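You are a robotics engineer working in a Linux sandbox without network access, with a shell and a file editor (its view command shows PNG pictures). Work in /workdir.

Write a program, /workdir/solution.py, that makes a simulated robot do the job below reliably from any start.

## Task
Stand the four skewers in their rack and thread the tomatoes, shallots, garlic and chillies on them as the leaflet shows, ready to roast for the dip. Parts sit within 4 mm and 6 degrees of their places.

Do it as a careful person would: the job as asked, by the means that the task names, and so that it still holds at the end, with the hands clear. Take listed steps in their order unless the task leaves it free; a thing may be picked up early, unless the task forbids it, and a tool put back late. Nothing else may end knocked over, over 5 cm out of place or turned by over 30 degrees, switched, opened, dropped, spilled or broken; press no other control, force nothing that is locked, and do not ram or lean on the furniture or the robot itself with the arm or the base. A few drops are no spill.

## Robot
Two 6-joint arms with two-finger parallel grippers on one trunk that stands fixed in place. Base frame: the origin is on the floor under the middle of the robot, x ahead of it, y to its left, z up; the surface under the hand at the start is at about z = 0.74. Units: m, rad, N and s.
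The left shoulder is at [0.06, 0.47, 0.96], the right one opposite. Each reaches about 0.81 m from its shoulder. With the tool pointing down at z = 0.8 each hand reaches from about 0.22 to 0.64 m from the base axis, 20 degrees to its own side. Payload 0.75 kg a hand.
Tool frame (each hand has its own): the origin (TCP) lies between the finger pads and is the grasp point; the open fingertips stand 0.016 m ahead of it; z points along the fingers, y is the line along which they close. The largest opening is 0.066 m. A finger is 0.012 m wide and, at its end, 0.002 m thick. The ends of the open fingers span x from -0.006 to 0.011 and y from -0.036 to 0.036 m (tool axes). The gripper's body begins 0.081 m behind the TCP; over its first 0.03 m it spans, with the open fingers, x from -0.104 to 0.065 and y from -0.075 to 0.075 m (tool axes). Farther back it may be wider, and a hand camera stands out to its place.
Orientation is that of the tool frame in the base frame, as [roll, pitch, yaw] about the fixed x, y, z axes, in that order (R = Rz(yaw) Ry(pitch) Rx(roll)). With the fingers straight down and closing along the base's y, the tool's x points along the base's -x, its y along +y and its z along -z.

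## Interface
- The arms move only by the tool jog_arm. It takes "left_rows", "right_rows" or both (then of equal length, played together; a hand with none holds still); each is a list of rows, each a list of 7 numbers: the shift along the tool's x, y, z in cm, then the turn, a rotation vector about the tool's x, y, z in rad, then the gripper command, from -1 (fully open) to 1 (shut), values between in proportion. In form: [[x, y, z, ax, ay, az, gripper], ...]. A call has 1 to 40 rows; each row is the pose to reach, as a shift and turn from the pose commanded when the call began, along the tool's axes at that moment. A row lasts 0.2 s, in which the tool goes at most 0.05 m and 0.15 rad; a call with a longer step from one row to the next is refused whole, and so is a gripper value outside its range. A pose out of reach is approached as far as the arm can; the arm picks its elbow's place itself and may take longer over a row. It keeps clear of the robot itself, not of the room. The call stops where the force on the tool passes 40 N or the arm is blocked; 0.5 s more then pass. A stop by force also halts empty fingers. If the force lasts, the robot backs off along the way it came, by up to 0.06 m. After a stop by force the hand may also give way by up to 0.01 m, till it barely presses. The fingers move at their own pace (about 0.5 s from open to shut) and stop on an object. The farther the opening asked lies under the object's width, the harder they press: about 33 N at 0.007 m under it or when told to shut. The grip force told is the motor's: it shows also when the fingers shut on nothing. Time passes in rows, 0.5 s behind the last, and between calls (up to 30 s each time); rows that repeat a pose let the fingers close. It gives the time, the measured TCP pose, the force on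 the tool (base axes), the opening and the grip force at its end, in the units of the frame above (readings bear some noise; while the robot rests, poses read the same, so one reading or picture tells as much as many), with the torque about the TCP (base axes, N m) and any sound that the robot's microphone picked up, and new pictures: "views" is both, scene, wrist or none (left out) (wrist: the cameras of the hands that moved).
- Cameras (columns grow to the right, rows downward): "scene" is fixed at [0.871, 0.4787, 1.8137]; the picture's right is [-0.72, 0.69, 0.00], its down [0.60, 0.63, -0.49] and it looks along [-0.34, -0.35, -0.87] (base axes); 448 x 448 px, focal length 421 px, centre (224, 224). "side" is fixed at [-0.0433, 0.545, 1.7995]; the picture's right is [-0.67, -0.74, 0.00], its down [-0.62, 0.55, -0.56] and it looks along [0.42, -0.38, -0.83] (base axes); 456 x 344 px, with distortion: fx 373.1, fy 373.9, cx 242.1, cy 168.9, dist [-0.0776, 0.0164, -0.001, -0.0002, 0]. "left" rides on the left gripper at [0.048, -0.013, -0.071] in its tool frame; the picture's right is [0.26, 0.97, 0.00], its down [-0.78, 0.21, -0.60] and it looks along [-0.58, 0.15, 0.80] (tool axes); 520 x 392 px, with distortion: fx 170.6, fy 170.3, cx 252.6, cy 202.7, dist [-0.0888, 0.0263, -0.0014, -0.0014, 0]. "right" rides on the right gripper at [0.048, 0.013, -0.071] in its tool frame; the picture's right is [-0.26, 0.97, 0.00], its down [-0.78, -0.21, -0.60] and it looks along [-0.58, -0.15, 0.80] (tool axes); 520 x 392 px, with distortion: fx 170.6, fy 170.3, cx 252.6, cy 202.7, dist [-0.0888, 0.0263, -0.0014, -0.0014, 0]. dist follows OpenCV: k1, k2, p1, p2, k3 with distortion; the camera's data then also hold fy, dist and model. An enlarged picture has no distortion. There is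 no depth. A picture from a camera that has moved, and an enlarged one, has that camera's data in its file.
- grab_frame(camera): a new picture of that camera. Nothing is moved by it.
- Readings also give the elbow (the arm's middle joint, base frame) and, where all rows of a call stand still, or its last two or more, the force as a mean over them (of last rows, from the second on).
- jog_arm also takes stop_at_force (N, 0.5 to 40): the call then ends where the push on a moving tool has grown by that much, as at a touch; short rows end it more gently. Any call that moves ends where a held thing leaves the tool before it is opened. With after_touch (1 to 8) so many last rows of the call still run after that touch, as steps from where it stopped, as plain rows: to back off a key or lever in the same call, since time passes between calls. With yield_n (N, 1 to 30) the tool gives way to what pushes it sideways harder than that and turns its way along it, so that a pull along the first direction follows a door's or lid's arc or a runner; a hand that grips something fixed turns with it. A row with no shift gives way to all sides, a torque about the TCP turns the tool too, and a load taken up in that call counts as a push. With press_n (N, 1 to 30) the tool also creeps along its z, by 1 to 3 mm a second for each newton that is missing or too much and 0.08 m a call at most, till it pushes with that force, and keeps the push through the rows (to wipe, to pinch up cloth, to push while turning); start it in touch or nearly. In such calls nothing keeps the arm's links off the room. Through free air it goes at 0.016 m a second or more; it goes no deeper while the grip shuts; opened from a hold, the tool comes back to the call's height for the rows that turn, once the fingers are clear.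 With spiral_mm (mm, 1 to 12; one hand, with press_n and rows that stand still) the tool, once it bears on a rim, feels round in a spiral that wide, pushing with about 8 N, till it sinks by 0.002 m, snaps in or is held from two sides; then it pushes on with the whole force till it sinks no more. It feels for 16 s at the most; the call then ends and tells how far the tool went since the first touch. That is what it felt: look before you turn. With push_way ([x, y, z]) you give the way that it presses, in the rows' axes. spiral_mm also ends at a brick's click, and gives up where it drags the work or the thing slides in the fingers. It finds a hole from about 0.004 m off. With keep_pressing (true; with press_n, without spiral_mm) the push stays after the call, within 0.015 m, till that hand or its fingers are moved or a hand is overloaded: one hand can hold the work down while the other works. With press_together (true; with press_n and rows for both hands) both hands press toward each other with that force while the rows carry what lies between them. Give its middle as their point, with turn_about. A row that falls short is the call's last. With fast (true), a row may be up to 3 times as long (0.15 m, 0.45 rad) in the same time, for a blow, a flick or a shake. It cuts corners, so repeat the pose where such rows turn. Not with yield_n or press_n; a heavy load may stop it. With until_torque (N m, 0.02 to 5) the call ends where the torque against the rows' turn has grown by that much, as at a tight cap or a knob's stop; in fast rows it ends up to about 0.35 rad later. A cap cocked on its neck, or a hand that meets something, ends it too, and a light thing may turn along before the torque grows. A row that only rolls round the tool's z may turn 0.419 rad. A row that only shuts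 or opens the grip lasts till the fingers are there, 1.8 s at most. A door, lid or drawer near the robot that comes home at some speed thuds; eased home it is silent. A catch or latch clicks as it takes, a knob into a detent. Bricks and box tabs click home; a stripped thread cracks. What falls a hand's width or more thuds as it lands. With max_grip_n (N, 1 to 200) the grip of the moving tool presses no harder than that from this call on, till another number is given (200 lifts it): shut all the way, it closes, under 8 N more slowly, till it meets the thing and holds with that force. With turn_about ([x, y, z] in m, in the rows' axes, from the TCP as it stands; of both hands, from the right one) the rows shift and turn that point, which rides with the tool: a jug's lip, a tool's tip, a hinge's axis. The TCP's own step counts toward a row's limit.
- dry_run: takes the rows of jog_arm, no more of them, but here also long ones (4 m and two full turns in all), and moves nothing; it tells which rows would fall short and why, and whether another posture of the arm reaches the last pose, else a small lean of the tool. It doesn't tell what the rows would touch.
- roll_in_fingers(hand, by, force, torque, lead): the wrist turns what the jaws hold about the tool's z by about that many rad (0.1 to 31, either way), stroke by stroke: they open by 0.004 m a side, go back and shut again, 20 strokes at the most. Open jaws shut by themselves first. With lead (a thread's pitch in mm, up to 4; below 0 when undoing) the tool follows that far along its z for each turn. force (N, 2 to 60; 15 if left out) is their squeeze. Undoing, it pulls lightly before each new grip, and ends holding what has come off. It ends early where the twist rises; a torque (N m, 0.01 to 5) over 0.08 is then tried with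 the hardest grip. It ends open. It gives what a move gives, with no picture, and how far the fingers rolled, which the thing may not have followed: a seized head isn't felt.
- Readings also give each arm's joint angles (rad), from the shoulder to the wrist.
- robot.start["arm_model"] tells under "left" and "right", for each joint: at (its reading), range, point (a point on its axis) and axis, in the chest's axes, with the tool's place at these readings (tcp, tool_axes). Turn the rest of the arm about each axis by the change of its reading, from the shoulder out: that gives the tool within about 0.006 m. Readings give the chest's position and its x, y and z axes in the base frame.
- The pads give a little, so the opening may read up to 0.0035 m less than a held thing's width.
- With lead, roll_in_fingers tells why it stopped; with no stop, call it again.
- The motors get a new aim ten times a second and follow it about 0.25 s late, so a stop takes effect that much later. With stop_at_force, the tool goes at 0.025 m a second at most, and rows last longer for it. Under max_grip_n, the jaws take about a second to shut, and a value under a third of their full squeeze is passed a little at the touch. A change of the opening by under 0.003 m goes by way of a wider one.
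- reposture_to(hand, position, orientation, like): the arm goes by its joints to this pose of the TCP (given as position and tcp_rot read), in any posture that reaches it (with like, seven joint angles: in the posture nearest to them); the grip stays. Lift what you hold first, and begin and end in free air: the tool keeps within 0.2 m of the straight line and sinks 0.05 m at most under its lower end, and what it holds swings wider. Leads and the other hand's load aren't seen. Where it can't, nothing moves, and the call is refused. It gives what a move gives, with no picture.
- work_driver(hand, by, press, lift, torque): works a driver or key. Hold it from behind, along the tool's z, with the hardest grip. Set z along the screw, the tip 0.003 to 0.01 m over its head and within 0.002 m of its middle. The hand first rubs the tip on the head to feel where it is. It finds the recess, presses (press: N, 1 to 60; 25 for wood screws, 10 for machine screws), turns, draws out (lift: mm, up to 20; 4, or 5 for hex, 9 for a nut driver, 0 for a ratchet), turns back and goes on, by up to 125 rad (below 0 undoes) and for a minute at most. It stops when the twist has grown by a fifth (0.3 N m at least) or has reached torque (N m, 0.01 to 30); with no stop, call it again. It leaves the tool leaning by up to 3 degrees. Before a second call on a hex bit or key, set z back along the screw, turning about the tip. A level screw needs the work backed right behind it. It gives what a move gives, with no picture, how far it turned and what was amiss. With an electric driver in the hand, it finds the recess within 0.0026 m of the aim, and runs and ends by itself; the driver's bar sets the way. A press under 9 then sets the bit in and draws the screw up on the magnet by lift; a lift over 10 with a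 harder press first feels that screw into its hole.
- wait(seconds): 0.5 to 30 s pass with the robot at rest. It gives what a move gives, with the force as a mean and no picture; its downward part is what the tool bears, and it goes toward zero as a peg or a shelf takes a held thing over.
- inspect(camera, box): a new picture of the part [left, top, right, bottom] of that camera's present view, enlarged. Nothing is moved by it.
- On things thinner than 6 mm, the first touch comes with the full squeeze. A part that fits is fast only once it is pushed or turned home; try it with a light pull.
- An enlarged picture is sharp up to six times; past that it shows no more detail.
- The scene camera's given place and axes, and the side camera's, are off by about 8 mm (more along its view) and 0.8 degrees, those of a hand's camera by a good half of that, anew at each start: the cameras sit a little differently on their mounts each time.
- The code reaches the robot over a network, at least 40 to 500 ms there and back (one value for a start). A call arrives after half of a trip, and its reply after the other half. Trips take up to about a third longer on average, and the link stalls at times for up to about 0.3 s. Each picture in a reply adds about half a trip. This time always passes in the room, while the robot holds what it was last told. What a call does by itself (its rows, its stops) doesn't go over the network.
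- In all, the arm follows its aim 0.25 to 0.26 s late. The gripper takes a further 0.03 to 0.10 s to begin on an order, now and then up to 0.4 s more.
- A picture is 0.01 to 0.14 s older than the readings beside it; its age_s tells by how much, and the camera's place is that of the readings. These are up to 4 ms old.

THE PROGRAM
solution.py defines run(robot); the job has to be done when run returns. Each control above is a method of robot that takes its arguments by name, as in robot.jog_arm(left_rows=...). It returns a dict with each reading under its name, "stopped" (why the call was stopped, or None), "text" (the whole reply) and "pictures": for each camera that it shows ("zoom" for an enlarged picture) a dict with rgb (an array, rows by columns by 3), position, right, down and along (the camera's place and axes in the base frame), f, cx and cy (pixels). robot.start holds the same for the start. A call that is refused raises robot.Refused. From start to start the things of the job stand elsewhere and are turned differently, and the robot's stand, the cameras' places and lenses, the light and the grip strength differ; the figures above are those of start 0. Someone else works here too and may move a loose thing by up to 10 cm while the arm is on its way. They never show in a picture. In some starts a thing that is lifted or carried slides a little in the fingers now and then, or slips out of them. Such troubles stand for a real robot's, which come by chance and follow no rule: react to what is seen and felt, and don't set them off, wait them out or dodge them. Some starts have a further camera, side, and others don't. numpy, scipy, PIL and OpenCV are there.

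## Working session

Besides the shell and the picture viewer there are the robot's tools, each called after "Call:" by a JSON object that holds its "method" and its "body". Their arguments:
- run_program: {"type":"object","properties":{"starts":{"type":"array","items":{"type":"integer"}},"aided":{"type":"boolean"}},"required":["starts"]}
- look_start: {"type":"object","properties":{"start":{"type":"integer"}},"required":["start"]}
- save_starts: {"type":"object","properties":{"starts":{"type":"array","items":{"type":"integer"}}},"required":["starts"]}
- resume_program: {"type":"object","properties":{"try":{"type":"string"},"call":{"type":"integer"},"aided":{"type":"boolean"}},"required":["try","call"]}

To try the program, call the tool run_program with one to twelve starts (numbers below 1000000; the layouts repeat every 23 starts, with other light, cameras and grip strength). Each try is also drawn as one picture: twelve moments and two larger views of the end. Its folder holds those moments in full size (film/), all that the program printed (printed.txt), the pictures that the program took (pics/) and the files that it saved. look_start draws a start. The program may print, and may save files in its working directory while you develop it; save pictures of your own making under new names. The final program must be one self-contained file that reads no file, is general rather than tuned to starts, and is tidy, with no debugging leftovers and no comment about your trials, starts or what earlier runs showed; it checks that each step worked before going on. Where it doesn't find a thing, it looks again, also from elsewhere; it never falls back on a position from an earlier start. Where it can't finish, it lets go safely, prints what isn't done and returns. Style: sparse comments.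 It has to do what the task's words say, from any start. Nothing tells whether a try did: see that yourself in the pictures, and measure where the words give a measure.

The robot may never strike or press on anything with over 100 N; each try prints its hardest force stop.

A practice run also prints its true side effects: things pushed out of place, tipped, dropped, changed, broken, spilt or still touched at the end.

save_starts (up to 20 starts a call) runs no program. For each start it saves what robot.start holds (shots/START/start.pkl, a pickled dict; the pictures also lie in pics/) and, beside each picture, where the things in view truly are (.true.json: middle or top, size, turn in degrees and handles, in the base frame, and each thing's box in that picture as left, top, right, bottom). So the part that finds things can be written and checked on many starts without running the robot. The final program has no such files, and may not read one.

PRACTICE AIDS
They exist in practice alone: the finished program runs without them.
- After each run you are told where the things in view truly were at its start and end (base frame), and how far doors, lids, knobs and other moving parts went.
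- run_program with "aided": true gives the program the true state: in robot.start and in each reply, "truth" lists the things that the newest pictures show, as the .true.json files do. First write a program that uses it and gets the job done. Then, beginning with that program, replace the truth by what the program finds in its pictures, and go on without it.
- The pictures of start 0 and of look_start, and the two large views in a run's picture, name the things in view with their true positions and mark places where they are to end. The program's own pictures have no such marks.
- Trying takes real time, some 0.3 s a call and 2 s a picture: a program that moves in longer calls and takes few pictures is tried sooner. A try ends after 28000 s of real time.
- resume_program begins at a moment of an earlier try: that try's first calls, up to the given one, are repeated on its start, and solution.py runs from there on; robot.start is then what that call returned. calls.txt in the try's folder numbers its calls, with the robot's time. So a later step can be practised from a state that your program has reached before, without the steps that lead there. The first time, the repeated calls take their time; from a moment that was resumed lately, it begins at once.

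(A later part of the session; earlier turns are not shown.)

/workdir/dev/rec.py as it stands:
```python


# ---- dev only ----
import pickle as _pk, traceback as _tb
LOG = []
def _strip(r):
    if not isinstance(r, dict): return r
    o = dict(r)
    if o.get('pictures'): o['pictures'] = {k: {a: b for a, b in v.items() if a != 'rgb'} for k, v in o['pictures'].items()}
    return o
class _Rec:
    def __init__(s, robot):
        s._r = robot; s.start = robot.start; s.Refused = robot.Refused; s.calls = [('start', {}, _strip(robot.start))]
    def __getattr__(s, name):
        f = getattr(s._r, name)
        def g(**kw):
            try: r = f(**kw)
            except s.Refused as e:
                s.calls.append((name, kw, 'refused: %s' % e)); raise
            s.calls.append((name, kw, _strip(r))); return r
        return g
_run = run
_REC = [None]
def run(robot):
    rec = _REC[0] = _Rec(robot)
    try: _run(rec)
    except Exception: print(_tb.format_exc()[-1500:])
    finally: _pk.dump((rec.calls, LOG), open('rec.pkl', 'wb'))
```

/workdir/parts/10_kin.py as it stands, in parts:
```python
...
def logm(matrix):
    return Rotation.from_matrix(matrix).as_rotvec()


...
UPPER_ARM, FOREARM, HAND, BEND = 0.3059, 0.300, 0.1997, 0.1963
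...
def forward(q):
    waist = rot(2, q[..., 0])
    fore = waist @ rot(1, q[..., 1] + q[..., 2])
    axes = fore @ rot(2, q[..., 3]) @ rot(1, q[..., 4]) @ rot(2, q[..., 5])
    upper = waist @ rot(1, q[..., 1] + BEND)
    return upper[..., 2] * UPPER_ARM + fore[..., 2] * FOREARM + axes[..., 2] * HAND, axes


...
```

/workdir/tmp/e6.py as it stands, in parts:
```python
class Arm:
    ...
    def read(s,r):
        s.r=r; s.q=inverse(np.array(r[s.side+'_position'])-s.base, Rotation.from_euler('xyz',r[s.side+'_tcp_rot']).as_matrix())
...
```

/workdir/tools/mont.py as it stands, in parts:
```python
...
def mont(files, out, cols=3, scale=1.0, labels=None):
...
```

Call:
{"method": "run_program", "body": {"starts": [0,2,3,5,8,14,18,12], "aided": true}}

```text
start 0: the program ran to its end; ended at 309 s after 184 calls; force stops 0; side effects: none; picture: runs/011_start0/film.png
truly, at the start (base frame, m): skewer rack middle [0.518, 0.068, 0.756], turned 1.0 degrees; skewer middle [0.528, -0.174, 0.826], turned -93.0 degrees; skewer middle [0.526, -0.234, 0.826], turned -93.0 degrees; skewer middle [0.523, -0.294, 0.826], turned -93.0 degrees; skewer middle [0.52, -0.354, 0.826], turned -93.0 degrees; small tomato middle [0.356, 0.547, 0.756], turned 93.0 degrees; small tomato middle [0.615, 0.573, 0.756], turned -161.0 degrees; small tomato middle [0.583, 0.329, 0.761], turned 130.0 degrees; small tomato middle [0.472, 0.278, 0.761], turned -63.0 degrees; shallot middle [0.32, 0.465, 0.758], turned -168.0 degrees; shallot middle [0.337, 0.128, 0.753], turned 10.0 degrees; shallot middle [0.461, 0.433, 0.758], turned 179.0 degrees; shallot middle [0.308, 0.185, 0.753], turned -10.0 degrees; garlic clove middle [0.317, -0.044, 0.748], turned -136.0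 degrees; garlic clove middle [0.669, 0.266, 0.748], turned -86.0 degrees; garlic clove middle [0.676, 0.403, 0.748], turned -43.0 degrees
truly, at the end (base frame, m): skewer rack middle [0.518, 0.068, 0.756], turned 1.0 degrees; skewer middle [0.528, -0.174, 0.826], turned -93.0 degrees; skewer middle [0.526, -0.234, 0.826], turned -93.0 degrees; skewer middle [0.523, -0.294, 0.826], turned -95.0 degrees; skewer middle [0.52, -0.354, 0.826], turned -93.0 degrees; small tomato middle [0.356, 0.547, 0.756], turned 93.0 degrees; small tomato middle [0.615, 0.573, 0.756], turned -161.0 degrees; small tomato middle [0.583, 0.329, 0.761], turned 130.0 degrees; small tomato middle [0.472, 0.278, 0.761], turned -63.0 degrees; shallot middle [0.32, 0.465, 0.758], turned -168.0 degrees; shallot middle [0.337, 0.128, 0.753], turned 10.0 degrees; shallot middle [0.461, 0.433, 0.758], turned 179.0 degrees; shallot middle [0.308, 0.185, 0.753], turned -10.0 degrees; garlic clove middle [0.317, -0.044, 0.748], turned -136.0 degrees; garlic clove middle [0.669, 0.266, 0.748], turned -86.0 degrees; garlic clove middle [0.676, 0.403, 0.748], turned -43.0 degrees
clock: 0.8
left_position: [0.3285, 0.1318, 1.007]
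left_tcp_rot: [3.124, -0.012, 3.142]
left_contact_force: [-5.3, 6.6, -4.4]
left_moment: [-0.25, -0.13, 0.01]
left_grip_width: 0.0661
left_finger_force: 0.1
left_joint angles: [0.901, 0.271, 0.0, 1.389, 0.0, 1.504, 0.899]
left_elbow: [0.145, 0.3617, 1.233]
right_position: [0.2649, -0.1172, 1.083]
right_tcp_rot: [-3.133, -0.005, -3.14]
right_contact_force: [-0.8, -1.3, -1.2]
right_moment: [0.09, -0.17, -0.02]
right_grip_width: 0.0661
right_finger_force: 0.0
right_joint angles: [1.044, 0.183, 0.0, 1.26, 0.002, 1.71, 1.042]
right_elbow: [0.1169, -0
[[ 0.382 -0.345  0.75 ]
 [ 0.491 -0.792  0.75 ]
 [ 0.513 -0.69   0.75 ]
 [ 0.559 -0.687  0.75 ]
 [ 0.582 -0.223  0.75 ]
 [ 0.661 -0.117  0.75 ]
 [ 0.687 -0.443  0.75 ]]

start 2: the program ran to its end; ended at 364 s after 207 calls; force stops 0; side effects: none; picture: runs/011_start2/film.png
truly, at the start (base frame, m): skewer rack middle [0.416, 0.027, 0.756], turned 166.0 degrees; skewer middle [0.533, -0.217, 0.826], turned -83.0 degrees; skewer middle [0.54, -0.276, 0.826], turned -83.0 degrees; skewer middle [0.548, -0.336, 0.826], turned -83.0 degrees; skewer middle [0.556, -0.395, 0.826], turned -83.0 degrees; small tomato middle [0.323, 0.49, 0.756], turned 49.0 degrees; small tomato middle [0.472, 0.532, 0.756], turned -79.0 degrees; small tomato middle [0.65, 0.159, 0.756], turned -69.0 degrees; small tomato middle [0.332, 0.375, 0.761], turned 148.0 degrees; shallot middle [0.395, 0.206, 0.758], turned -8.0 degrees; shallot middle [0.432, 0.256, 0.758], turned 81.0 degrees; shallot middle [0.661, 0.487, 0.753], turned 152.0 degrees; shallot middle [0.482, 0.302, 0.758], turned -144.0 degrees; garlic clove middle [0.266, 0.318, 0.748], turned -17.0 degrees; garlic clove middle [0.268, 0.4, 0.748],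 turned -72.0 degrees; garlic clove middle [0.489, 0.379, 0.753], turned 132.0 degrees
truly, at the end (base frame, m): skewer rack middle [0.416, 0.027, 0.756], turned 166.0 degrees; skewer middle [0.533, -0.217, 0.826], turned -83.0 degrees; skewer middle [0.54, -0.276, 0.826], turned -83.0 degrees; skewer middle [0.548, -0.336, 0.826], turned -83.0 degrees; skewer middle [0.556, -0.395, 0.826], turned -83.0 degrees; small tomato middle [0.323, 0.49, 0.756], turned 49.0 degrees; small tomato middle [0.472, 0.532, 0.756], turned -79.0 degrees; small tomato middle [0.65, 0.159, 0.756], turned -69.0 degrees; small tomato middle [0.332, 0.375, 0.761], turned 148.0 degrees; shallot middle [0.395, 0.206, 0.758], turned -8.0 degrees; shallot middle [0.432, 0.256, 0.758], turned 81.0 degrees; shallot middle [0.661, 0.487, 0.753], turned 152.0 degrees; shallot middle [0.482, 0.302, 0.758], turned -144.0 degrees; garlic clove middle [0.266, 0.318, 0.748], turned -17.0 degrees; garlic clove middle [0.268, 0.4, 0.748], turned -72.0 degrees; garlic clove middle [0.489, 0.379, 0.753], turned 132.0 degrees
clock: 0.9
left_position: [0.4124, 0.3793, 1.0022]
left_tcp_rot: [3.139, -0.026, -3.142]
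left_contact_force: [-8.5, 3.2, -5.1]
left_moment: [-0.09, -0.31, 0.0]
left_grip_width: 0.066
left_finger_force: 0.1
left_joint angles: [0.251, 0.051, 0.0, 1.703, 0.003, 1.415, 0.248]
left_elbow: [0.132, 0.4508, 1.257]
right_position: [0.2887, -0.0258, 1.0483]
right_tcp_rot: [-3.131, -0.005, -3.14]
right_contact_force: [5.1, 10.3, 5.9]
right_moment: [-0.25, 0.16, 0.01]
right_grip_width: 0.066
right_finger_force: 0.0
right_joint angles: [1.096, 0.559, 0.0, 0.794, 0.0, 1.803, 1.093]
right_elbow: [0.1558, -0.
[[ 0.351 -0.114  0.75 ]
 [ 0.366 -0.304  0.75 ]
 [ 0.467 -0.337  0.75 ]
 [ 0.472 -0.847  0.75 ]
 [ 0.474 -0.757  0.75 ]
 [ 0.501 -0.136  0.75 ]
 [ 0.621  0.112  0.75 ]]

start 3: the program ran to its end; ended at 355 s after 207 calls; force stops 0; side effects: none; picture: runs/011_start3/film.png
truly, at the start (base frame, m): skewer rack middle [0.507, 0.032, 0.756], turned -90.0 degrees; skewer middle [0.519, -0.221, 0.826], turned -93.0 degrees; skewer middle [0.516, -0.281, 0.826], turned -93.0 degrees; skewer middle [0.513, -0.341, 0.826], turned -93.0 degrees; skewer middle [0.51, -0.401, 0.826], turned -93.0 degrees; small tomato middle [0.587, 0.385, 0.761], turned -38.0 degrees; small tomato middle [0.335, 0.344, 0.761], turned 33.0 degrees; small tomato middle [0.55, 0.262, 0.762], turned 116.0 degrees; small tomato middle [0.52, 0.52, 0.758], turned 45.0 degrees; shallot middle [0.429, 0.182, 0.753], turned -94.0 degrees; shallot middle [0.364, 0.185, 0.753], turned 5.0 degrees; shallot middle [0.721, 0.298, 0.753], turned 121.0 degrees; shallot middle [0.613, 0.068, 0.753], turned 122.0 degrees; garlic clove middle [0.332, 0.417, 0.753], turned 147.0 degrees; garlic clove middle [0.659, 0.455, 0.748], turned 177.0 degrees; garlic clove middle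 [0.416, 0.562, 0.748], turned 82.0 degrees
truly, at the end (base frame, m): skewer rack middle [0.507, 0.032, 0.756], turned -90.0 degrees; skewer middle [0.519, -0.221, 0.826], turned -93.0 degrees; skewer middle [0.516, -0.281, 0.826], turned -93.0 degrees; skewer middle [0.513, -0.341, 0.826], turned -93.0 degrees; skewer middle [0.51, -0.401, 0.826], turned -93.0 degrees; small tomato middle [0.587, 0.385, 0.761], turned -38.0 degrees; small tomato middle [0.335, 0.344, 0.761], turned 33.0 degrees; small tomato middle [0.55, 0.262, 0.762], turned 116.0 degrees; small tomato middle [0.52, 0.52, 0.758], turned 45.0 degrees; shallot middle [0.429, 0.182, 0.753], turned -94.0 degrees; shallot middle [0.28, 0.171, 0.753], turned 6.0 degrees; shallot middle [0.721, 0.298, 0.753], turned 121.0 degrees; shallot middle [0.613, 0.068, 0.753], turned 122.0 degrees; garlic clove middle [0.332, 0.417, 0.753], turned 147.0 degrees; garlic clove middle [0.659, 0.455, 0.748], turned 177.0 degrees; garlic clove middle [0.416, 0.562, 0.748], turned 82.0 degrees
clock: 0.8
left_position: [0.3184, 0.1549, 1.0639]
left_tcp_rot: [3.119, -0.016, 3.142]
left_contact_force: [-7.9, 9.6, -6.4]
left_moment: [-0.21, -0.12, -0.03]
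left_grip_width: 0.0661
left_finger_force: 0.1
left_joint angles: [0.885, 0.185, 0.0, 1.319, -0.002, 1.665, 0.883]
left_elbow: [0.132, 0.3819, 1.2441]
right_position: [0.3345, -0.1162, 1.0283]
right_tcp_rot: [-3.131, -0.009, -3.14]
right_contact_force: [-1.9, -2.1, -1.6]
right_moment: [0.21, -0.17, -0.02]
right_grip_width: 0.0661
right_finger_force: 0.0
right_joint angles: [0.911, 0.319, 0.0, 1.244, 0.002, 1.592, 0.909]
right_elbow: [0
[[ 0.285 -0.345  0.75 ]
 [ 0.329 -0.209  0.75 ]
 [ 0.34   0.112  0.75 ]
 [ 0.479 -0.776  0.75 ]
 [ 0.493 -0.685  0.75 ]
 [ 0.546 -0.678  0.75 ]
 [ 0.58  -0.311  0.75 ]]

start 5: the program ran to its end; ended at 302 s after 190 calls; force stops 0; side effects: none; picture: runs/011_start5/film.png
truly, at the start (base frame, m): skewer rack middle [0.561, 0.021, 0.756], turned 9.0 degrees; skewer middle [0.572, -0.119, 0.826], turned -87.0 degrees; skewer middle [0.576, -0.179, 0.826], turned -87.0 degrees; skewer middle [0.579, -0.239, 0.826], turned -87.0 degrees; skewer middle [0.582, -0.298, 0.826], turned -87.0 degrees; small tomato middle [0.361, 0.248, 0.756], turned -7.0 degrees; small tomato middle [0.583, 0.581, 0.756], turned 70.0 degrees; small tomato middle [0.756, 0.346, 0.756], turned -88.0 degrees; small tomato middle [0.369, 0.575, 0.756], turned -114.0 degrees; shallot middle [0.524, 0.183, 0.753], turned -162.0 degrees; shallot middle [0.364, 0.179, 0.753], turned 171.0 degrees; shallot middle [0.667, 0.153, 0.753], turned -114.0 degrees; shallot middle [0.659, 0.331, 0.758], turned -3.0 degrees; garlic clove middle [0.468, 0.335, 0.753], turned 78.0 degrees; garlic clove middle [0.424, 0.179, 0.748], turned -140.0 degrees; garlic clove middle [0.444, 0.414, 0.753], turned 78.0 degrees
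truly, at the end (base frame, m): skewer rack middle [0.561, 0.021, 0.756], turned 9.0 degrees; skewer middle [0.572, -0.119, 0.826], turned -87.0 degrees; skewer middle [0.576, -0.179, 0.826], turned -87.0 degrees; skewer middle [0.579, -0.239, 0.826], turned -87.0 degrees; skewer middle [0.582, -0.298, 0.826], turned -87.0 degrees; small tomato middle [0.361, 0.248, 0.756], turned -7.0 degrees; small tomato middle [0.583, 0.581, 0.756], turned 70.0 degrees; small tomato middle [0.756, 0.346, 0.756], turned -88.0 degrees; small tomato middle [0.369, 0.575, 0.756], turned -114.0 degrees; shallot middle [0.524, 0.183, 0.753], turned -162.0 degrees; shallot middle [0.364, 0.179, 0.753], turned 171.0 degrees; shallot middle [0.667, 0.153, 0.753], turned -114.0 degrees; shallot middle [0.659, 0.331, 0.758], turned -3.0 degrees; garlic clove middle [0.468, 0.335, 0.753], turned 78.0 degrees; garlic clove middle [0.424, 0.179, 0.748], turned -140.0 degrees; garlic clove middle [0.444, 0.414, 0.753], turned 78.0 degrees
clock: 0.8
left_position: [0.4563, 0.3456, 0.9915]
left_tcp_rot: [3.131, -0.026, 3.14]
left_contact_force: [-9.2, 2.6, -3.4]
left_moment: [-0.14, -0.21, -0.01]
left_grip_width: 0.066
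left_finger_force: 0.0
left_joint angles: [0.305, 0.225, 0.0, 1.506, -0.002, 1.44, 0.304]
left_elbow: [0.1789, 0.432, 1.239]
right_position: [0.2909, -0.0024, 1.0517]
right_tcp_rot: [-3.128, -0.004, -3.14]
right_contact_force: [2.5, 4.3, 3.1]
right_moment: [-0.18, 0.16, 0.01]
right_grip_width: 0.066
right_finger_force: 0.1
right_joint angles: [1.114, 0.726, 0.0, 0.482, -0.002, 1.948, 1.11]
right_elbow: [0.168, -0.
[[ 0.357 -0.019  0.75 ]
 [ 0.428 -0.23   0.75 ]
 [ 0.515 -0.21   0.75 ]
 [ 0.545 -0.42   0.75 ]
 [ 0.555 -0.62   0.75 ]
 [ 0.574 -0.719  0.75 ]
 [ 0.581 -0.674  0.75 ]
 [ 0.622 -0.639  0.75 ]
 [ 0.638 -0.738  0.75 ]]

start 8: the program ran to its end; ended at 365 s after 207 calls; force stops 0; side effects: none; picture: runs/011_start8/film.png
truly, at the start (base frame, m): skewer rack middle [0.477, 0.15, 0.756], turned -90.0 degrees; skewer middle [0.527, -0.08, 0.826], turned -90.0 degrees; skewer middle [0.527, -0.14, 0.826], turned -90.0 degrees; skewer middle [0.527, -0.2, 0.826], turned -90.0 degrees; skewer middle [0.527, -0.26, 0.826], turned -90.0 degrees; small tomato middle [0.368, 0.642, 0.756], turned -39.0 degrees; small tomato middle [0.597, 0.309, 0.756], turned 149.0 degrees; small tomato middle [0.357, 0.485, 0.761], turned 161.0 degrees; small tomato middle [0.597, 0.462, 0.761], turned -18.0 degrees; shallot middle [0.578, 0.691, 0.753], turned -174.0 degrees; shallot middle [0.419, 0.47, 0.758], turned -102.0 degrees; shallot middle [0.509, 0.662, 0.753], turned -159.0 degrees; shallot middle [0.31, 0.212, 0.753], turned 104.0 degrees; garlic clove middle [0.388, 0.31, 0.748], turned 171.0 degrees; garlic clove middle [0.292, 0.038, 0.748], turned 42.0 degrees; garlic clove middle [0.592, 0.082, 0.748], turned 76.0 degrees
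truly, at the end (base frame, m): skewer rack middle [0.493, 0.125, 0.756], turned -90.0 degrees; skewer middle [0.527, -0.08, 0.826], turned -90.0 degrees; skewer middle [0.527, -0.14, 0.826], turned -90.0 degrees; skewer middle [0.527, -0.2, 0.826], turned -90.0 degrees; skewer middle [0.527, -0.26, 0.826], turned -90.0 degrees; small tomato middle [0.368, 0.642, 0.756], turned -39.0 degrees; small tomato middle [0.597, 0.309, 0.756], turned 149.0 degrees; small tomato middle [0.357, 0.485, 0.761], turned 161.0 degrees; small tomato middle [0.597, 0.462, 0.761], turned -18.0 degrees; shallot middle [0.578, 0.691, 0.753], turned -174.0 degrees; shallot middle [0.419, 0.47, 0.758], turned -102.0 degrees; shallot middle [0.509, 0.662, 0.753], turned -159.0 degrees; shallot middle [0.31, 0.212, 0.753], turned 104.0 degrees; garlic clove middle [0.388, 0.31, 0.748], turned 171.0 degrees; garlic clove middle [0.292, 0.038, 0.748], turned 42.0 degrees; garlic clove middle [0.592, 0.082, 0.748], turned 76.0 degrees
clock: 0.9
left_position: [0.4093, 0.3033, 1.0512]
left_tcp_rot: [3.133, -0.024, -3.141]
left_contact_force: [-11.2, 4.5, -6.1]
left_moment: [-0.11, -0.11, -0.02]
left_grip_width: 0.0661
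left_finger_force: 0.1
left_joint angles: [0.445, 0.11, 0.0, 1.463, 0.002, 1.595, 0.443]
left_elbow: [0.143, 0.43, 1.252]
right_position: [0.351, -0.0473, 1.0283]
right_tcp_rot: [-3.13, -0.009, -3.14]
right_contact_force: [0.6, 1.1, 0.8]
right_moment: [-0.15, -0.02, -0.01]
right_grip_width: 0.0661
right_finger_force: 0.1
right_joint angles: [0.967, 0.614, 0.0, 0.764, 0.002, 1.778, 0.965]
right_elbow: [0.1861, 
[[ 0.314 -0.243  0.75 ]
 [ 0.341  0.157  0.75 ]
 [ 0.39  -0.03   0.75 ]
 [ 0.481 -0.702  0.75 ]
 [ 0.489 -0.598  0.75 ]
 [ 0.505 -0.385  0.75 ]
 [ 0.547 -0.588  0.75 ]
 [ 0.554 -0.664  0.75 ]]

start 14: the program ran to its end; ended at 411 s after 207 calls; force stops 0; side effects: none; picture: runs/011_start14/film.png
truly, at the start (base frame, m): skewer rack middle [0.462, -0.003, 0.756], turned -89.0 degrees; skewer middle [0.521, -0.247, 0.826], turned -89.0 degrees; skewer middle [0.523, -0.307, 0.826], turned -89.0 degrees; skewer middle [0.524, -0.367, 0.826], turned -89.0 degrees; skewer middle [0.525, -0.427, 0.826], turned -89.0 degrees; small tomato middle [0.378, 0.538, 0.756], turned -26.0 degrees; small tomato middle [0.73, 0.364, 0.756], turned -137.0 degrees; small tomato middle [0.34, 0.381, 0.761], turned 3.0 degrees; small tomato middle [0.41, 0.213, 0.761], turned 23.0 degrees; shallot middle [0.563, 0.504, 0.753], turned 91.0 degrees; shallot middle [0.347, 0.299, 0.758], turned 95.0 degrees; shallot middle [0.631, 0.027, 0.753], turned 80.0 degrees; shallot middle [0.564, 0.004, 0.753], turned 149.0 degrees; garlic clove middle [0.362, 0.116, 0.748], turned 175.0 degrees; garlic clove middle [0.491, 0.509, 0.748], turned 140.0 degrees; garlic clove middle [0.483, 0.172, 0.748], turned -5.0 degrees
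truly, at the end (base frame, m): skewer rack middle [0.462, -0.003, 0.756], turned -89.0 degrees; skewer middle [0.521, -0.247, 0.826], turned -89.0 degrees; skewer middle [0.523, -0.307, 0.826], turned -89.0 degrees; skewer middle [0.524, -0.367, 0.826], turned -89.0 degrees; skewer middle [0.525, -0.427, 0.826], turned -89.0 degrees; small tomato middle [0.378, 0.538, 0.756], turned -26.0 degrees; small tomato middle [0.73, 0.364, 0.756], turned -137.0 degrees; small tomato middle [0.34, 0.381, 0.761], turned 3.0 degrees; small tomato middle [0.41, 0.213, 0.761], turned 23.0 degrees; shallot middle [0.563, 0.504, 0.753], turned 91.0 degrees; shallot middle [0.347, 0.299, 0.758], turned 95.0 degrees; shallot middle [0.631, 0.027, 0.753], turned 80.0 degrees; shallot middle [0.564, 0.004, 0.753], turned 149.0 degrees; garlic clove middle [0.362, 0.116, 0.748], turned 175.0 degrees; garlic clove middle [0.491, 0.509, 0.748], turned 140.0 degrees; garlic clove middle [0.483, 0.172, 0.748], turned -5.0 degrees
clock: 0.9
left_position: [0.3915, 0.1424, 0.954]
left_tcp_rot: [3.121, -0.023, -3.141]
left_contact_force: [-9.9, 7.3, -3.2]
left_moment: [-0.16, -0.17, 0.01]
left_grip_width: 0.0659
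left_finger_force: 0.0
left_joint angles: [0.778, 0.422, 0.0, 1.333, 0.002, 1.417, 0.777]
left_elbow: [0.1861, 0.345, 1.2091]
right_position: [0.3671, -0.2695, 1.033]
right_tcp_rot: [-3.135, -0.01, -3.14]
right_contact_force: [-1.3, -0.8, -0.6]
right_moment: [-0.08, -0.07, 0.03]
right_grip_width: 0.0659
right_finger_force: 0.0
right_joint angles: [0.578, 0.037, 0.0, 1.618, 0.0, 1.499, 0.576]
right_elbow: [0.119, 
[[ 0.332 -0.149  0.75 ]
 [ 0.413 -0.269  0.75 ]
 [ 0.425 -0.421  0.75 ]
 [ 0.473 -0.813  0.75 ]
 [ 0.476 -0.731  0.75 ]
 [ 0.538 -0.743  0.75 ]
 [ 0.557 -0.839  0.75 ]
 [ 0.562 -0.294  0.75 ]]

start 18: the program ran to its end; ended at 354 s after 207 calls; force stops 0; side effects: none; picture: runs/011_start18/film.png
truly, at the start (base frame, m): skewer rack middle [0.504, 0.149, 0.756], turned 92.0 degrees; skewer middle [0.519, -0.06, 0.826], turned -89.0 degrees; skewer middle [0.52, -0.12, 0.826], turned -89.0 degrees; skewer middle [0.52, -0.18, 0.826], turned -89.0 degrees; skewer middle [0.521, -0.24, 0.826], turned -89.0 degrees; small tomato middle [0.428, 0.426, 0.761], turned 45.0 degrees; small tomato middle [0.364, 0.307, 0.756], turned -158.0 degrees; small tomato middle [0.445, 0.678, 0.756], turned -64.0 degrees; small tomato middle [0.6, 0.494, 0.761], turned 13.0 degrees; shallot middle [0.494, 0.46, 0.758], turned -105.0 degrees; shallot middle [0.291, 0.673, 0.753], turned -120.0 degrees; shallot middle [0.371, 0.224, 0.753], turned -103.0 degrees; shallot middle [0.43, 0.524, 0.758], turned 25.0 degrees; garlic clove middle [0.287, 0.252, 0.748], turned 175.0 degrees; garlic clove middle [0.629, 0.299, 0.748], turned -146.0 degrees; garlic clove middle [0.652, 0.379, 0.748], turned -52.0 degrees
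truly, at the end (base frame, m): skewer rack middle [0.504, 0.149, 0.756], turned 92.0 degrees; skewer middle [0.519, -0.06, 0.826], turned -89.0 degrees; skewer middle [0.52, -0.12, 0.826], turned -89.0 degrees; skewer middle [0.52, -0.18, 0.826], turned -89.0 degrees; skewer middle [0.521, -0.24, 0.826], turned -89.0 degrees; small tomato middle [0.428, 0.426, 0.761], turned 45.0 degrees; small tomato middle [0.364, 0.307, 0.756], turned -158.0 degrees; small tomato middle [0.445, 0.678, 0.756], turned -64.0 degrees; small tomato middle [0.6, 0.494, 0.761], turned 13.0 degrees; shallot middle [0.494, 0.46, 0.758], turned -105.0 degrees; shallot middle [0.291, 0.673, 0.753], turned -120.0 degrees; shallot middle [0.371, 0.224, 0.753], turned -103.0 degrees; shallot middle [0.43, 0.524, 0.758], turned 25.0 degrees; garlic clove middle [0.287, 0.252, 0.748], turned 175.0 degrees; garlic clove middle [0.629, 0.299, 0.748], turned -146.0 degrees; garlic clove middle [0.652, 0.379, 0.748], turned -52.0 degrees
clock: 0.8
left_position: [0.4573, 0.3832, 1.0366]
left_tcp_rot: [3.136, -0.024, 3.14]
left_contact_force: [-11.8, 2.7, -5.4]
left_moment: [-0.03, -0.29, -0.01]
left_grip_width: 0.0659
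left_finger_force: 0.0
left_joint angles: [0.215, 0.178, 0.0, 1.421, 0.0, 1.569, 0.213]
left_elbow: [0.1691, 0.4459, 1.2449]
right_position: [0.2823, -0.065, 1.0529]
right_tcp_rot: [-3.133, -0.003, -3.14]
right_contact_force: [4.2, 6.8, 5.4]
right_moment: [-0.28, 0.07, 0.01]
right_grip_width: 0.0659
right_finger_force: 0.2
right_joint angles: [1.068, 0.377, 0.0, 1.075, 0.0, 1.698, 1.066]
right_elbow: [0.1401, -0
[[ 0.343 -0.152  0.75 ]
 [ 0.378  0.115  0.75 ]
 [ 0.385 -0.318  0.75 ]
 [ 0.516 -0.585  0.75 ]
 [ 0.532 -0.658  0.75 ]
 [ 0.574 -0.604  0.75 ]
 [ 0.601 -0.702  0.75 ]
 [ 0.687 -0.341  0.75 ]]

start 12: the program ran to its end; ended at 342 s after 207 calls; force stops 0; side effects: none; picture: runs/011_start12/film.png
truly, at the start (base frame, m): skewer rack middle [0.533, 0.051, 0.756], turned -91.0 degrees; skewer middle [0.575, -0.212, 0.826], turned -84.0 degrees; skewer middle [0.581, -0.271, 0.826], turned -84.0 degrees; skewer middle [0.587, -0.331, 0.826], turned -84.0 degrees; skewer middle [0.593, -0.391, 0.826], turned -84.0 degrees; small tomato middle [0.423, 0.442, 0.761], turned -115.0 degrees; small tomato middle [0.66, 0.143, 0.756], turned 82.0 degrees; small tomato middle [0.445, 0.265, 0.761], turned 21.0 degrees; small tomato middle [0.449, 0.357, 0.761], turned -145.0 degrees; shallot middle [0.316, 0.514, 0.753], turned -63.0 degrees; shallot middle [0.376, 0.054, 0.753], turned -162.0 degrees; shallot middle [0.698, 0.532, 0.753], turned 73.0 degrees; shallot middle [0.517, 0.281, 0.758], turned -20.0 degrees; garlic clove middle [0.409, 0.178, 0.748], turned -39.0 degrees; garlic clove middle [0.685, 0.199, 0.748], turned 15.0 degrees; garlic clove middle [0.349, 0.147, 0.748], turned 136.0 degrees
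truly, at the end (base frame, m): skewer rack middle [0.533, 0.051, 0.756], turned -91.0 degrees; skewer middle [0.575, -0.212, 0.826], turned -84.0 degrees; skewer middle [0.581, -0.271, 0.826], turned -84.0 degrees; skewer middle [0.587, -0.331, 0.826], turned -84.0 degrees; skewer middle [0.593, -0.391, 0.826], turned -84.0 degrees; small tomato middle [0.423, 0.442, 0.761], turned -115.0 degrees; small tomato middle [0.66, 0.143, 0.756], turned 82.0 degrees; small tomato middle [0.445, 0.265, 0.761], turned 21.0 degrees; small tomato middle [0.449, 0.357, 0.761], turned -145.0 degrees; shallot middle [0.316, 0.514, 0.753], turned -63.0 degrees; shallot middle [0.376, 0.054, 0.753], turned -162.0 degrees; shallot middle [0.698, 0.532, 0.753], turned 73.0 degrees; shallot middle [0.517, 0.281, 0.758], turned -20.0 degrees; garlic clove middle [0.409, 0.178, 0.748], turned -39.0 degrees; garlic clove middle [0.685, 0.199, 0.748], turned 15.0 degrees; garlic clove middle [0.349, 0.147, 0.748], turned 136.0 degrees
clock: 0.8
left_position: [0.3463, 0.2341, 1.0614]
left_tcp_rot: [3.129, -0.016, 3.142]
left_contact_force: [-7.7, 6.6, -5.0]
left_moment: [-0.13, -0.17, -0.02]
left_grip_width: 0.0659
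left_finger_force: 0.1
left_joint angles: [0.689, 0.054, 0.0, 1.503, 0.002, 1.607, 0.688]
left_elbow: [0.1176, 0.422, 1.2561]
right_position: [0.3314, -0.1235, 1.02]
right_tcp_rot: [-3.135, -0.009, -3.14]
right_contact_force: [3.5, 4.8, 3.0]
right_moment: [-0.24, 0.12, -0.01]
right_grip_width: 0.0659
right_finger_force: 0.1
right_joint angles: [0.906, 0.288, 0.0, 1.319, 0.003, 1.545, 0.902]
right_elbow: [0.148, 
[[ 0.388 -0.073  0.75 ]
 [ 0.394 -0.205  0.75 ]
 [ 0.459 -0.182  0.75 ]
 [ 0.55  -0.662  0.75 ]
 [ 0.603 -0.698  0.75 ]
 [ 0.63   0.049  0.75 ]]
```

```bash
cd /workdir
cat > dev/load.py <<'E'
import pickle, cv2, numpy as np, glob
np.set_printoptions(precision=4, suppress=True, linewidth=200)
def load(d):
    calls, log = pickle.load(open(f'/workdir/runs/{d}/rec.pkl', 'rb'))
    return calls, log
def numbering(calls):
    n=0; out=[]
    for k,c in enumerate(calls):
        out.append(k)
    return out
def picture(d, calls, k, cam=None):
    ps = calls[k][2]['pictures']; cam = cam or list(ps)[0]
    p = dict(ps[cam]); p['rgb'] = cv2.imread(f'/workdir/runs/{d}/pics/{k:03d}_{cam}.png')[..., ::-1].copy(); return p
E
python3 - <<'E'
import sys; sys.path.insert(0,'dev'); from load import *
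exec(open('parts/10_kin.py').read())
for s in (0,14):
    calls,log=load(f'011_start{s}')
    for side in ('left','right'):
        print(s,side)
        fr=[l for l in log if l[0]==side and l[1].startswith('fr')]
        for l in fr[:13] if (s,side)==(0,'left') else []:
            print('  %-8s'%l[1],'lag',np.round((l[3]-l[5])*1000,1),'moved',np.round((l[5]-l[4])*1000,1))
        for k in range(3):
            a=fr[k*13+3]; b=fr[k*13+9]; sg=np.array([1,1,-1,1,-1,1])
            la,lb=(a[3]-a[5])*1000,(b[3]-b[5])*1000
            print('  q',np.round(a[3],1),'band',np.round((la-lb)/2*sg,1),'bias',np.round((la+lb)/2,1))
E
```

```text
0 left
  fr       lag [ -6.8   0.8 -20.5   1.2   7.4  -2. ] moved [-965.7  394.2 -393.7   23.   105.9 -190.4]
  fr       lag [ -4.1 -31.1  -3.8  -3.   10.1  -3.7] moved [-72.7 -38.1  53.3 -65.8  67.3 -68.3]
  fr       lag [  5.   -2.2 -11.6   6.3  -8.9   7.4] moved [ 60.8  41.1 -62.1  60.6 -51.   58.9]
  fr_hold  lag [  4.   -3.3 -10.1   3.8  -5.5   6. ] moved [ 1.1  1.1 -1.5  2.5 -3.3  1.3]
  fr_small lag [ 6.1 -3.6 -9.9  4.  -7.8  1. ] moved [ 0.9  3.3 -3.2  2.8 -0.8  8.1]
  fr_small lag [  6.5  -2.9 -11.4   1.8  -1.6   3. ] moved [ 2.6  2.3 -1.6  5.2 -9.1  1. ]
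  fr_small lag [  4.4  -4.  -10.3   3.3  -7.1   0.2] moved [ 8.2  7.2 -7.1  4.5 -0.6  8.8]
  fr       lag [  5.1  -0.4 -12.2   3.7  -6.8   3.3] moved [ 57.3  54.4 -56.1  57.6 -58.3  54.9]
  fr       lag [ -3.6 -33.7  -0.3  -4.9   7.   -5.8] moved [-61.3 -36.7  58.1 -61.4  56.2 -60.9]
  fr_hold  lag [ -1.6 -31.5  -4.3  -4.7   6.7  -3.8] moved [-2.  -2.2  3.9 -0.1  0.3 -2. ]
  fr_small lag [ -3.7 -34.3  -1.    1.2   5.3  -4.5] moved [-0.9 -0.3 -0.2 -8.9  4.4 -2.2]
  fr_small lag [ -2.5 -32.5  -2.4  -2.1   7.9  -5.3] moved [-4.2 -4.8  4.4  0.3  0.4 -2.3]
  fr_small lag [ -4.  -30.6  -1.7  -5.6   7.5  -7.5] moved [-4.5 -7.9  5.2 -2.6  6.3 -3.8]
  q [-0.7 -0.   1.8  0.   1.3 -0.1] band [ 2.8 14.1  2.9  4.3  6.1  4.9] bias [  1.2 -17.4  -7.2  -0.5   0.6   1.1]
  q [-0.8  0.5  1.1  0.1  1.1 -0.1] band [-0.9 17.1 -0.5  5.   9.1 -0.7] bias [ -2.2 -28.9  -5.2  -0.4  -1.4  -3.9]
  q [-1.1  0.4  1.4 -0.   1.4  0.1] band [ 4.2 15.8  3.5  1.7  6.4  7.4] bias [  0.7 -26.7   0.1   0.2  -4.4   0.3]
0 right
  q [ 0.7 -0.   1.8 -0.   1.3  0.1] band [-1.4 18.4  9.4  3.6  3.4 -2.4] bias [  0.9 -19.5  -2.4  -1.   -1.5  -1. ]
  q [ 0.8  0.5  1.1 -0.1  1.1  0.1] band [ 1.3 24.3 10.6  1.4 -1.2  2.1] bias [ -0.3 -34.3   6.5  -0.2  -9.8  -1.1]
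  q [ 1.1  0.4  1.4  0.   1.4 -0.1] band [ 2.6 17.9  4.   1.4  8.3  5.4] bias [  0.5 -21.8 -10.7   0.4   1.    2.3]
14 left
  q [-0.7 -0.   1.8  0.   1.3 -0.1] band [ 1.3 15.2  8.3  2.3  0.6 -0.4] bias [ -3.1 -19.   -2.7  -0.3  -1.8  -3.8]
  q [-0.8  0.5  1.1  0.1  1.1 -0.1] band [ 1.1 20.   5.2  2.3  3.9 -0.7] bias [  1.7 -26.4  -6.7  -0.7  -2.1   0.2]
  q [-1.1  0.4  1.4 -0.   1.4  0.1] band [ 2.4 17.   4.6 -0.3  3.8  1.4] bias [ -2.  -23.8  -3.7  -1.6   0.1  -0.6]
14 right
  q [ 0.7 -0.   1.8 -0.   1.3  0.1] band [ 2.4 13.2  5.5  2.   2.9  2.8] bias [ -1.6 -21.9  -2.3   2.   -0.5  -1.4]
  q [ 0.8  0.5  1.1 -0.1  1.1  0.1] band [ 1.6 19.1  9.6  2.5 -1.9  1.7] bias [  1.7 -25.8  -9.4   1.2  -1.    1.7]
  q [ 1.1  0.4  1.4  0.   1.4 -0.1] band [ 3.4 16.6  6.2  2.   1.2  3.1] bias [ -0.9 -24.5  -1.1   1.1  -2.3   0.8]
```

```bash
cd /workdir; python3 - <<'E'
import sys; sys.path.insert(0,'dev'); from load import *
exec(open('parts/10_kin.py').read())
S=(0,2,3,5,8,12,14,18)
E={k:[] for k in ('hold','s3','s3b','s6')}; X=[];Y=[]
for s in S:
    calls,log=load(f'011_start{s}')
    for side in ('left','right'):
        fr=[l for l in log if l[0]==side and l[1].startswith('fr')]
        for k in range(3):
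            for o,sg in ((3,1),(9,-1)):
                sg=sg*np.array([1,1,-1,1,-1,1])
                for j,name in enumerate(E):
                    l=fr[k*13+o+j]; E[name].append((l[5]-l[4])*sg*1000)
        mv=[l for l in log if l[0]==side and len(l)>3 and l[1] not in('fr_small','fr_hold','grip')]
        q=np.array([l[5] for l in mv]); lag=np.array([l[3]-l[5] for l in mv]); d=np.array([l[5]-l[4] for l in mv])
        P,R=forward(q); r3=np.hypot(*P[:,:2].T); re=UPPER_ARM*np.sin(q[:,1]+BEND); rw=re+FOREARM*np.sin(q[:,1]+q[:,2])
        out=[]
        for j in range(6):
            m=np.abs(d[:,j])>0.03; sgn=np.sign(d[m,j]); 
            load_=[0*re,(re+1.5*rw+r3)/3.5/0.35,(1.5*(rw-re)+(r3-re))/2.5/0.3,0*re,0*re,0*re][j][m]
            A=np.c_[sgn,np.ones(m.sum())] if j not in(1,2) else np.c_[sgn*load_,load_]
            c=np.linalg.lstsq(A,lag[m,j],rcond=None)[0]; out.append('%5.1f %5.1f ~%3.1f'%(c[0]*1000,c[1]*1000,(A@c-lag[m,j]).std()*1000))
        print(s,side[0],' | '.join(out))
for k in E: print(k,np.round(np.mean(E[k],0),1),np.round(np.std(E[k],0),1))
calls,log=load('011_start0'); print(calls[60][2]['text'])
E
```

```text
0 l   4.0   0.5 ~3.0 |  17.0 -23.7 ~8.6 |   4.8  -3.8 ~13.9 |   3.8  -0.9 ~2.7 |   4.1  -0.8 ~8.1 |   4.3   0.3 ~3.6
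0 r   3.7  -0.9 ~2.9 |  18.9 -23.2 ~5.2 |   8.4  -3.3 ~7.7 |   3.8   0.4 ~2.1 |   6.0  -2.0 ~4.9 |   3.9  -0.6 ~4.0
2 l   4.1   0.2 ~3.7 |  19.1 -21.5 ~6.5 |  10.4  -7.0 ~7.5 |   4.0  -0.8 ~2.8 |   4.6   0.8 ~5.3 |   3.9  -0.1 ~4.8
2 r   3.3  -0.3 ~3.9 |  19.5 -23.5 ~5.5 |   9.5  -4.9 ~7.1 |   3.8   0.7 ~3.1 |   5.4  -0.4 ~4.7 |   5.1  -0.6 ~5.7
3 l   4.6   0.5 ~4.2 |  19.4 -22.3 ~6.6 |  10.5  -7.2 ~8.4 |   4.5  -1.0 ~3.3 |   4.6   1.5 ~4.9 |   5.6   0.7 ~4.9
3 r   3.7  -0.1 ~4.5 |  20.2 -22.8 ~4.6 |   9.8  -5.9 ~7.3 |   3.0  -0.6 ~3.3 |   4.7  -0.8 ~5.8 |   4.5   0.1 ~5.0
5 l   2.4   0.2 ~2.7 |  20.5 -21.8 ~4.8 |   9.4  -8.0 ~4.9 |   3.7  -0.6 ~2.6 |   4.9   0.6 ~3.6 |   4.9  -0.5 ~4.1
5 r   3.6  -0.5 ~2.5 |  19.4 -22.3 ~5.2 |   8.5  -5.9 ~6.8 |   4.2   0.4 ~2.5 |   5.1  -0.6 ~5.0 |   4.4  -0.2 ~3.1
8 l   3.1  -0.0 ~2.1 |  20.9 -23.3 ~3.7 |  10.2  -5.8 ~3.5 |   4.3  -0.7 ~3.2 |   4.3  -0.7 ~3.0 |   4.6   0.0 ~3.9
8 r   3.6  -0.0 ~2.0 |  18.5 -21.2 ~3.7 |   8.5  -7.0 ~4.2 |   4.0   0.3 ~3.1 |   5.4   0.8 ~3.9 |   3.7  -0.0 ~3.6
12 l   2.8   0.7 ~3.3 |  21.5 -22.3 ~5.9 |  10.4  -7.2 ~8.8 |   4.2  -1.2 ~3.2 |   5.3  -0.5 ~6.6 |   3.2   0.5 ~4.7
12 r   2.2   0.4 ~3.0 |  19.7 -22.6 ~5.9 |   7.6  -6.0 ~9.7 |   3.7  -0.8 ~2.7 |   6.1  -0.3 ~5.8 |   3.2   0.9 ~4.6
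14 l   3.9  -0.1 ~2.9 |  18.4 -22.0 ~4.1 |   9.4  -5.6 ~5.6 |   4.1  -1.1 ~3.0 |   5.3  -0.4 ~4.1 |   3.8   0.2 ~4.2
14 r   2.7   0.1 ~2.3 |  17.5 -21.8 ~3.0 |   9.9  -6.1 ~5.0 |   4.3  -0.0 ~3.1 |   5.4  -0.4 ~5.1 |   3.3   0.5 ~4.0
18 l   3.4  -0.5 ~3.6 |  19.1 -23.0 ~5.3 |   9.5  -5.6 ~5.5 |   3.7   0.3 ~3.1 |   5.5  -0.6 ~4.2 |   5.9   0.6 ~11.6
18 r   3.0   1.1 ~2.8 |  20.2 -24.2 ~6.1 |   8.8  -5.4 ~6.5 |   3.6  -0.6 ~2.8 |   4.8   0.4 ~6.0 |   4.1   0.9 ~3.2
hold [0.8 1.5 2.3 1.8 2.3 0.7] [0.9 1.4 2.1 1.9 2.4 1.5]
s3 [2.9 3.8 4.5 1.9 1.3 3.2] [1.7 2.5 3.5 2.8 3.2 2.6]
s3b [2.9 3.1 3.5 3.6 3.4 3. ] [1.8 2.2 3.5 3.3 4.1 3. ]
s6 [5.8 5.6 5.  5.5 5.9 5.2] [2.2 2.9 4.3 3.5 4.6 3.1]
3.34 times; it has an f, cx and cy of its own
```

```bash
cd /workdir; python3 - <<'E'
import sys; sys.path.insert(0,'dev'); from load import *
exec(open('parts/10_kin.py').read())
np.set_printoptions(precision=1, suppress=True, linewidth=200)
def lagm(q,sg):
    P,R=forward(q); r3=np.hypot(*P[:2]); re=UPPER_ARM*np.sin(q[1]+BEND); rw=re+FOREARM*np.sin(q[1]+q[2])
    l1=(re+1.5*rw+r3)/3.5/0.35; l2=(1.5*(rw-re)+(r3-re))/2.5/0.3
    return np.array([3.5*sg[0],l1*(19.5*sg[1]-22.5),l2*(9.5*sg[2]-6),4*sg[3],5*sg[4],4.3*sg[5]])/1000
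for s,side in ((0,'left'),(8,'right')):
    calls,log=load(f'011_start{s}'); sg=np.zeros(6)
    mv=[l for l in log if l[0]==side and len(l)>3]
    for i,l in enumerate(mv):
        d=l[5]-l[4]; sg=np.where(np.abs(d)>0.02,np.sign(d),sg)
        p,R=forward(l[3]); p2,R2=forward(l[5]+lagm(l[5],sg))
        if 8<i<22 or len(mv)-39<=i<len(mv)-13: print('%-12s'%l[1][:12],len(calls[l[2]][1][side+'_rows']),(p2-p)*1000,logm(R2@R.T)*1000)
    print()
print(calls[mv[-3][2]][2]['text'])
E
```

```text
survey       13 [ 0.6 -0.7  2.3] [ 0.7 -8.2 -0.3]
survey       23 [-1.2  0.8  4. ] [-4.6 -2.4 -5.5]
survey       10 [ 0.4  0.9 -0.4] [ 2.2  2.6 -2. ]
grip         3 [ 0.2  3.4 -0.9] [ 8.2 -0.6  6.2]
grip         3 [ 0.   3.5 -0.9] [ 8.2 -0.5  6.2]
grip         3 [-0.1  3.6 -0.7] [ 8.2 -0.5  6.2]
grip         3 [-0.2  3.7 -0.5] [ 8.2 -0.5  6.2]
park         10 [ 0.5 -0.7 -1.2] [ 1.6  9.3 -2.8]
park         1 [-2.6  0.1 -1.3] [-2.4 11.6 -1.7]
up           3 [-2.3 -0.9  1.8] [-2.4 -0.5  1.9]
shallot_full 6 [-0.8 -1.5  0.3] [-3.9 -5.7 -8.6]
shallot_full 5 [-1.7 -1.6 -1.6] [-2.5  7.9 -8.4]
shallot_full 10 [-4.3  1.7 -2. ] [ 5.2  9.8 -2.5]
fr           2 [-0.6  0.6 -2.5] [1.5 3.  1.7]
fr           2 [-0.4 -0.9  1.1] [-2.   1.5  2. ]
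fr_hold      4 [ 1.  -0.9  1.3] [-2.3 -3.   1.2]
fr_small     1 [ 0.2 -1.3  1.2] [-0.6 -1.3 -5.9]
fr_small     1 [ 1.  -1.6  1.1] [-2.3 -6.8 -4.9]
fr_small     1 [ 0.7 -0.8  1. ] [ 0.1 -1.7 -5.1]
fr           2 [ 0.1 -0.7  1.9] [-1.7 -3.4 -2.4]
fr           2 [-0.3  0.5 -1.4] [ 2.3  1.4 -1.6]
fr_hold      4 [-1.7  0.6 -1.9] [ 3.4  3.3 -1.6]
fr_small     1 [-1.4 -0.1 -1.9] [-0.5  7.5  1. ]
fr_small     1 [-1.2  0.  -1.7] [ 0.4  3.3 -1.6]
fr_small     1 [-0.4  0.9 -0.9] [ 1.9 -0.4 -3.1]
fr           7 [ 1.3  1.  -0.7] [ 0.7 -3.   3. ]
fr           2 [0.4 2.1 1. ] [-3.2 -0.3 -0.6]
fr           2 [ 2.7  1.7 -0.4] [1.6 2.7 1.3]
fr_hold      4 [ 3.9  1.5 -0.4] [ 3.2 -1.2 -1.1]
fr_small     1 [ 3.3  0.9 -0.2] [ 6.2 -3.3 -2.6]
fr_small     1 [ 4.1 -0.7  1.3] [-3.6 -9.1 -2.7]
fr_small     1 [ 3.2 -0.3  0.9] [-1.8 -4.7 -2.7]
fr           2 [ 0.6  0.9 -1.3] [1.5 4.5 3.5]
fr           2 [-0.7 -0.1  1.2] [-0.7 -2.2 -2.4]
fr_hold      4 [-1.9  0.4  1.1] [-0.  -1.3 -1.4]
fr_small     1 [-1.1  0.9  1.1] [-0.8  0.4 -2. ]
fr_small     1 [-1.3  0.1  0.8] [ 1.   1.1 -1.3]
fr_small     1 [-2.6  1.1  0.5] [-0.2  5.6 -1.3]
fr           6 [-1.4  0.2 -0.4] [-6.1  2.9  0. ]

survey       9 [ -0.4  -1.7 -27.8] [-48.5  22.8   2.1]
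survey       7 [ 0.5 -0.1 -1. ] [ 0.2  3.2 -2.1]
survey       8 [-0.9 -0.1  2.1] [-0.1 -1.8 -2.9]
survey       7 [ 0.3 -0.7  3.6] [ 6.  -5.3  3.9]
grip         3 [ 0.9 -1.5  4.4] [ 7.2 -8.1  1.6]
grip         3 [ 1.  -1.8  5.2] [ 7.1 -8.1  1.6]
grip         3 [ 0.4 -2.4  6.6] [ 5.8 -6.6  1.6]
grip         3 [ 0.4 -2.2  7.6] [ 8.5 -6.9  2.1]
up           6 [1.5 0.9 0. ] [2.1 0.1 2.2]
chilli_full  7 [-0.   1.  -0.2] [ 6.  -1.9 -3.4]
chilli_full  5 [-0.3 -0.4 -0.3] [ 1.4  4.1 -2. ]
chilli_full  10 [-3.5 -1.3 -1.3] [-4.3  9.5 -0.8]
chilli_full  19 [-2.  -4.2 -2.5] [-9.   8.4 -0.2]
fr           8 [-0.5 -0.2  1.4] [  9.    2.1 -10.4]
fr           2 [-0.2  0.2 -1.5] [1.2 2.5 4.9]
fr           2 [ 0.3 -0.2  0.9] [ 4.  -2.   1.1]
fr_hold      4 [0.9 1.1 1. ] [ 6.4 -4.1  1.1]
fr_small     1 [0.3 0.4 0.5] [ 1.1 -1.8  0.7]
fr_small     1 [0.8 1.5 1.5] [ 6.5 -3.8 -0.1]
fr_small     1 [1.2 0.6 0.6] [-0.4 -2.   1.3]
fr           2 [0.9 0.4 0.9] [-0.6 -3.1  1.3]
fr           2 [-0.5  0.2 -0.7] [-0.2  1.6  1.8]
fr_hold      4 [-1.  -1.  -0.8] [-6.6  2.5  1.3]
fr_small     1 [-0.7 -0.8 -0.6] [-2.   1.2  2.7]
fr_small     1 [-0.6 -1.2 -0.8] [1.2 2.5 2.2]
fr_small     1 [-1.1 -0.8 -1.3] [-3.2 -0.   3. ]
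fr           7 [-0.9 -0.6 -0.6] [-4.6 -1.   1.6]
fr           2 [-0.6 -0.4  2.2] [2.1 1.6 3.1]
fr           2 [-0.2  0.2 -0.4] [-3.3  2.5 -3.1]
fr_hold      4 [-0.   1.3 -0.4] [-1.3  2.9 -2.3]
fr_small     1 [ 0.1  0.7 -0.3] [-2.3  2.9 -4. ]
fr_small     1 [1.6 1.6 1.2] [10.  -4.3 -5.1]
fr_small     1 [ 1.   0.2 -0.4] [ 6.   3.  -2.7]
fr           2 [-0.1 -0.4 -0.7] [-1.5  0.8  3.7]
fr           2 [-0.9 -1.8  2. ] [ 3.8 -3.  -0.5]
fr_hold      4 [-1.3 -2.4  1.9] [ 1.6 -2.2  1. ]
fr_small     1 [-1.5 -1.7  1.4] [ 1.9 -1.4  2.7]
fr_small     1 [-0.6 -2.4  1. ] [0.  0.2 5. ]
fr_small     1 [-1.  -1.7  2.1] [-2.2 -3.3  4.8]

clock: 363.2
left_position: [0.2507, 0.4702, 1.0768]
left_tcp_rot: [-3.141, -0.014, 3.14]
left_contact_force: [2.3, 0.1, -0.1]
left_moment: [0.01, -0.04, -0.02]
left_grip_width: 0.0661
left_finger_force: 0.1
left_joint angles: [0.0, -0.546, 0.0, 2.019, 0.0, 1.684, -0.003]
left_elbow: [-0.0452, 0.4699, 1.247]
right_position: [0.2492, -0.0506, 0.9514]
right_tcp_rot: [3.134, -0.04, -1.92]
right_contact_force: [5.5, 12.1, -0.5]
right_moment: [0.09, 0.03, -0.04]
right_grip_width: 0.0658
right_finger_force: 0.2
right_joint angles: [1.145, 0.412, 0.0, 1.361, 0.003, 1.412, -0.077]
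right_elbow: [0.1321, -0.311, 1.2112]
right joints allow a turn about the tool's z of: [3.142, -2.967]
chest position: [0.0, 0.0001, 0.96]
chest axes: [[1.0, 0.0, 0.0], [0.0, 1.0, 0.0], [0.0, 0.0, 1.0]]
```

```bash
cd /workdir; python3 - <<'E'
import sys; sys.path.insert(0,'dev'); sys.path.insert(0,'tools'); from load import *; from mont import mont
d='011_start18'; calls,log=load(d)
ims=[];labs=[]
for tag in ('chilli','shallot','garlic clove'):
    ks=[l[2] for l in log if l[1]==tag][:8]
    for k in ks: ims.append(picture(d,calls,k)['rgb'][...,::-1].copy()); labs.append(f'{tag} {k}')
mont(ims,'tmp/a.png',4,0.8,labs)
E
```

```text
[ WARN:0@0.020] global loadsave.cpp:275 findDecoder imread_('/workdir/runs/011_start18/pics/048_zoom.png'): can't open/read file: check file path/integrity
Traceback (most recent call last):
  File "<stdin>", line 6, in <module>
  File "/workdir/dev/load.py", line 13, in picture
    p = dict(ps[cam]); p['rgb'] = cv2.imread(f'/workdir/runs/{d}/pics/{k:03d}_{cam}.png')[..., ::-1].copy(); return p
                                  ~~~~~~~~~~~~~~~~~~~~~~~~~~~~~~~~~~~~~~~~~~~~~~~~~~~~~~~^^^^^^^^^^^
TypeError: 'NoneType' object is not subscriptable
```

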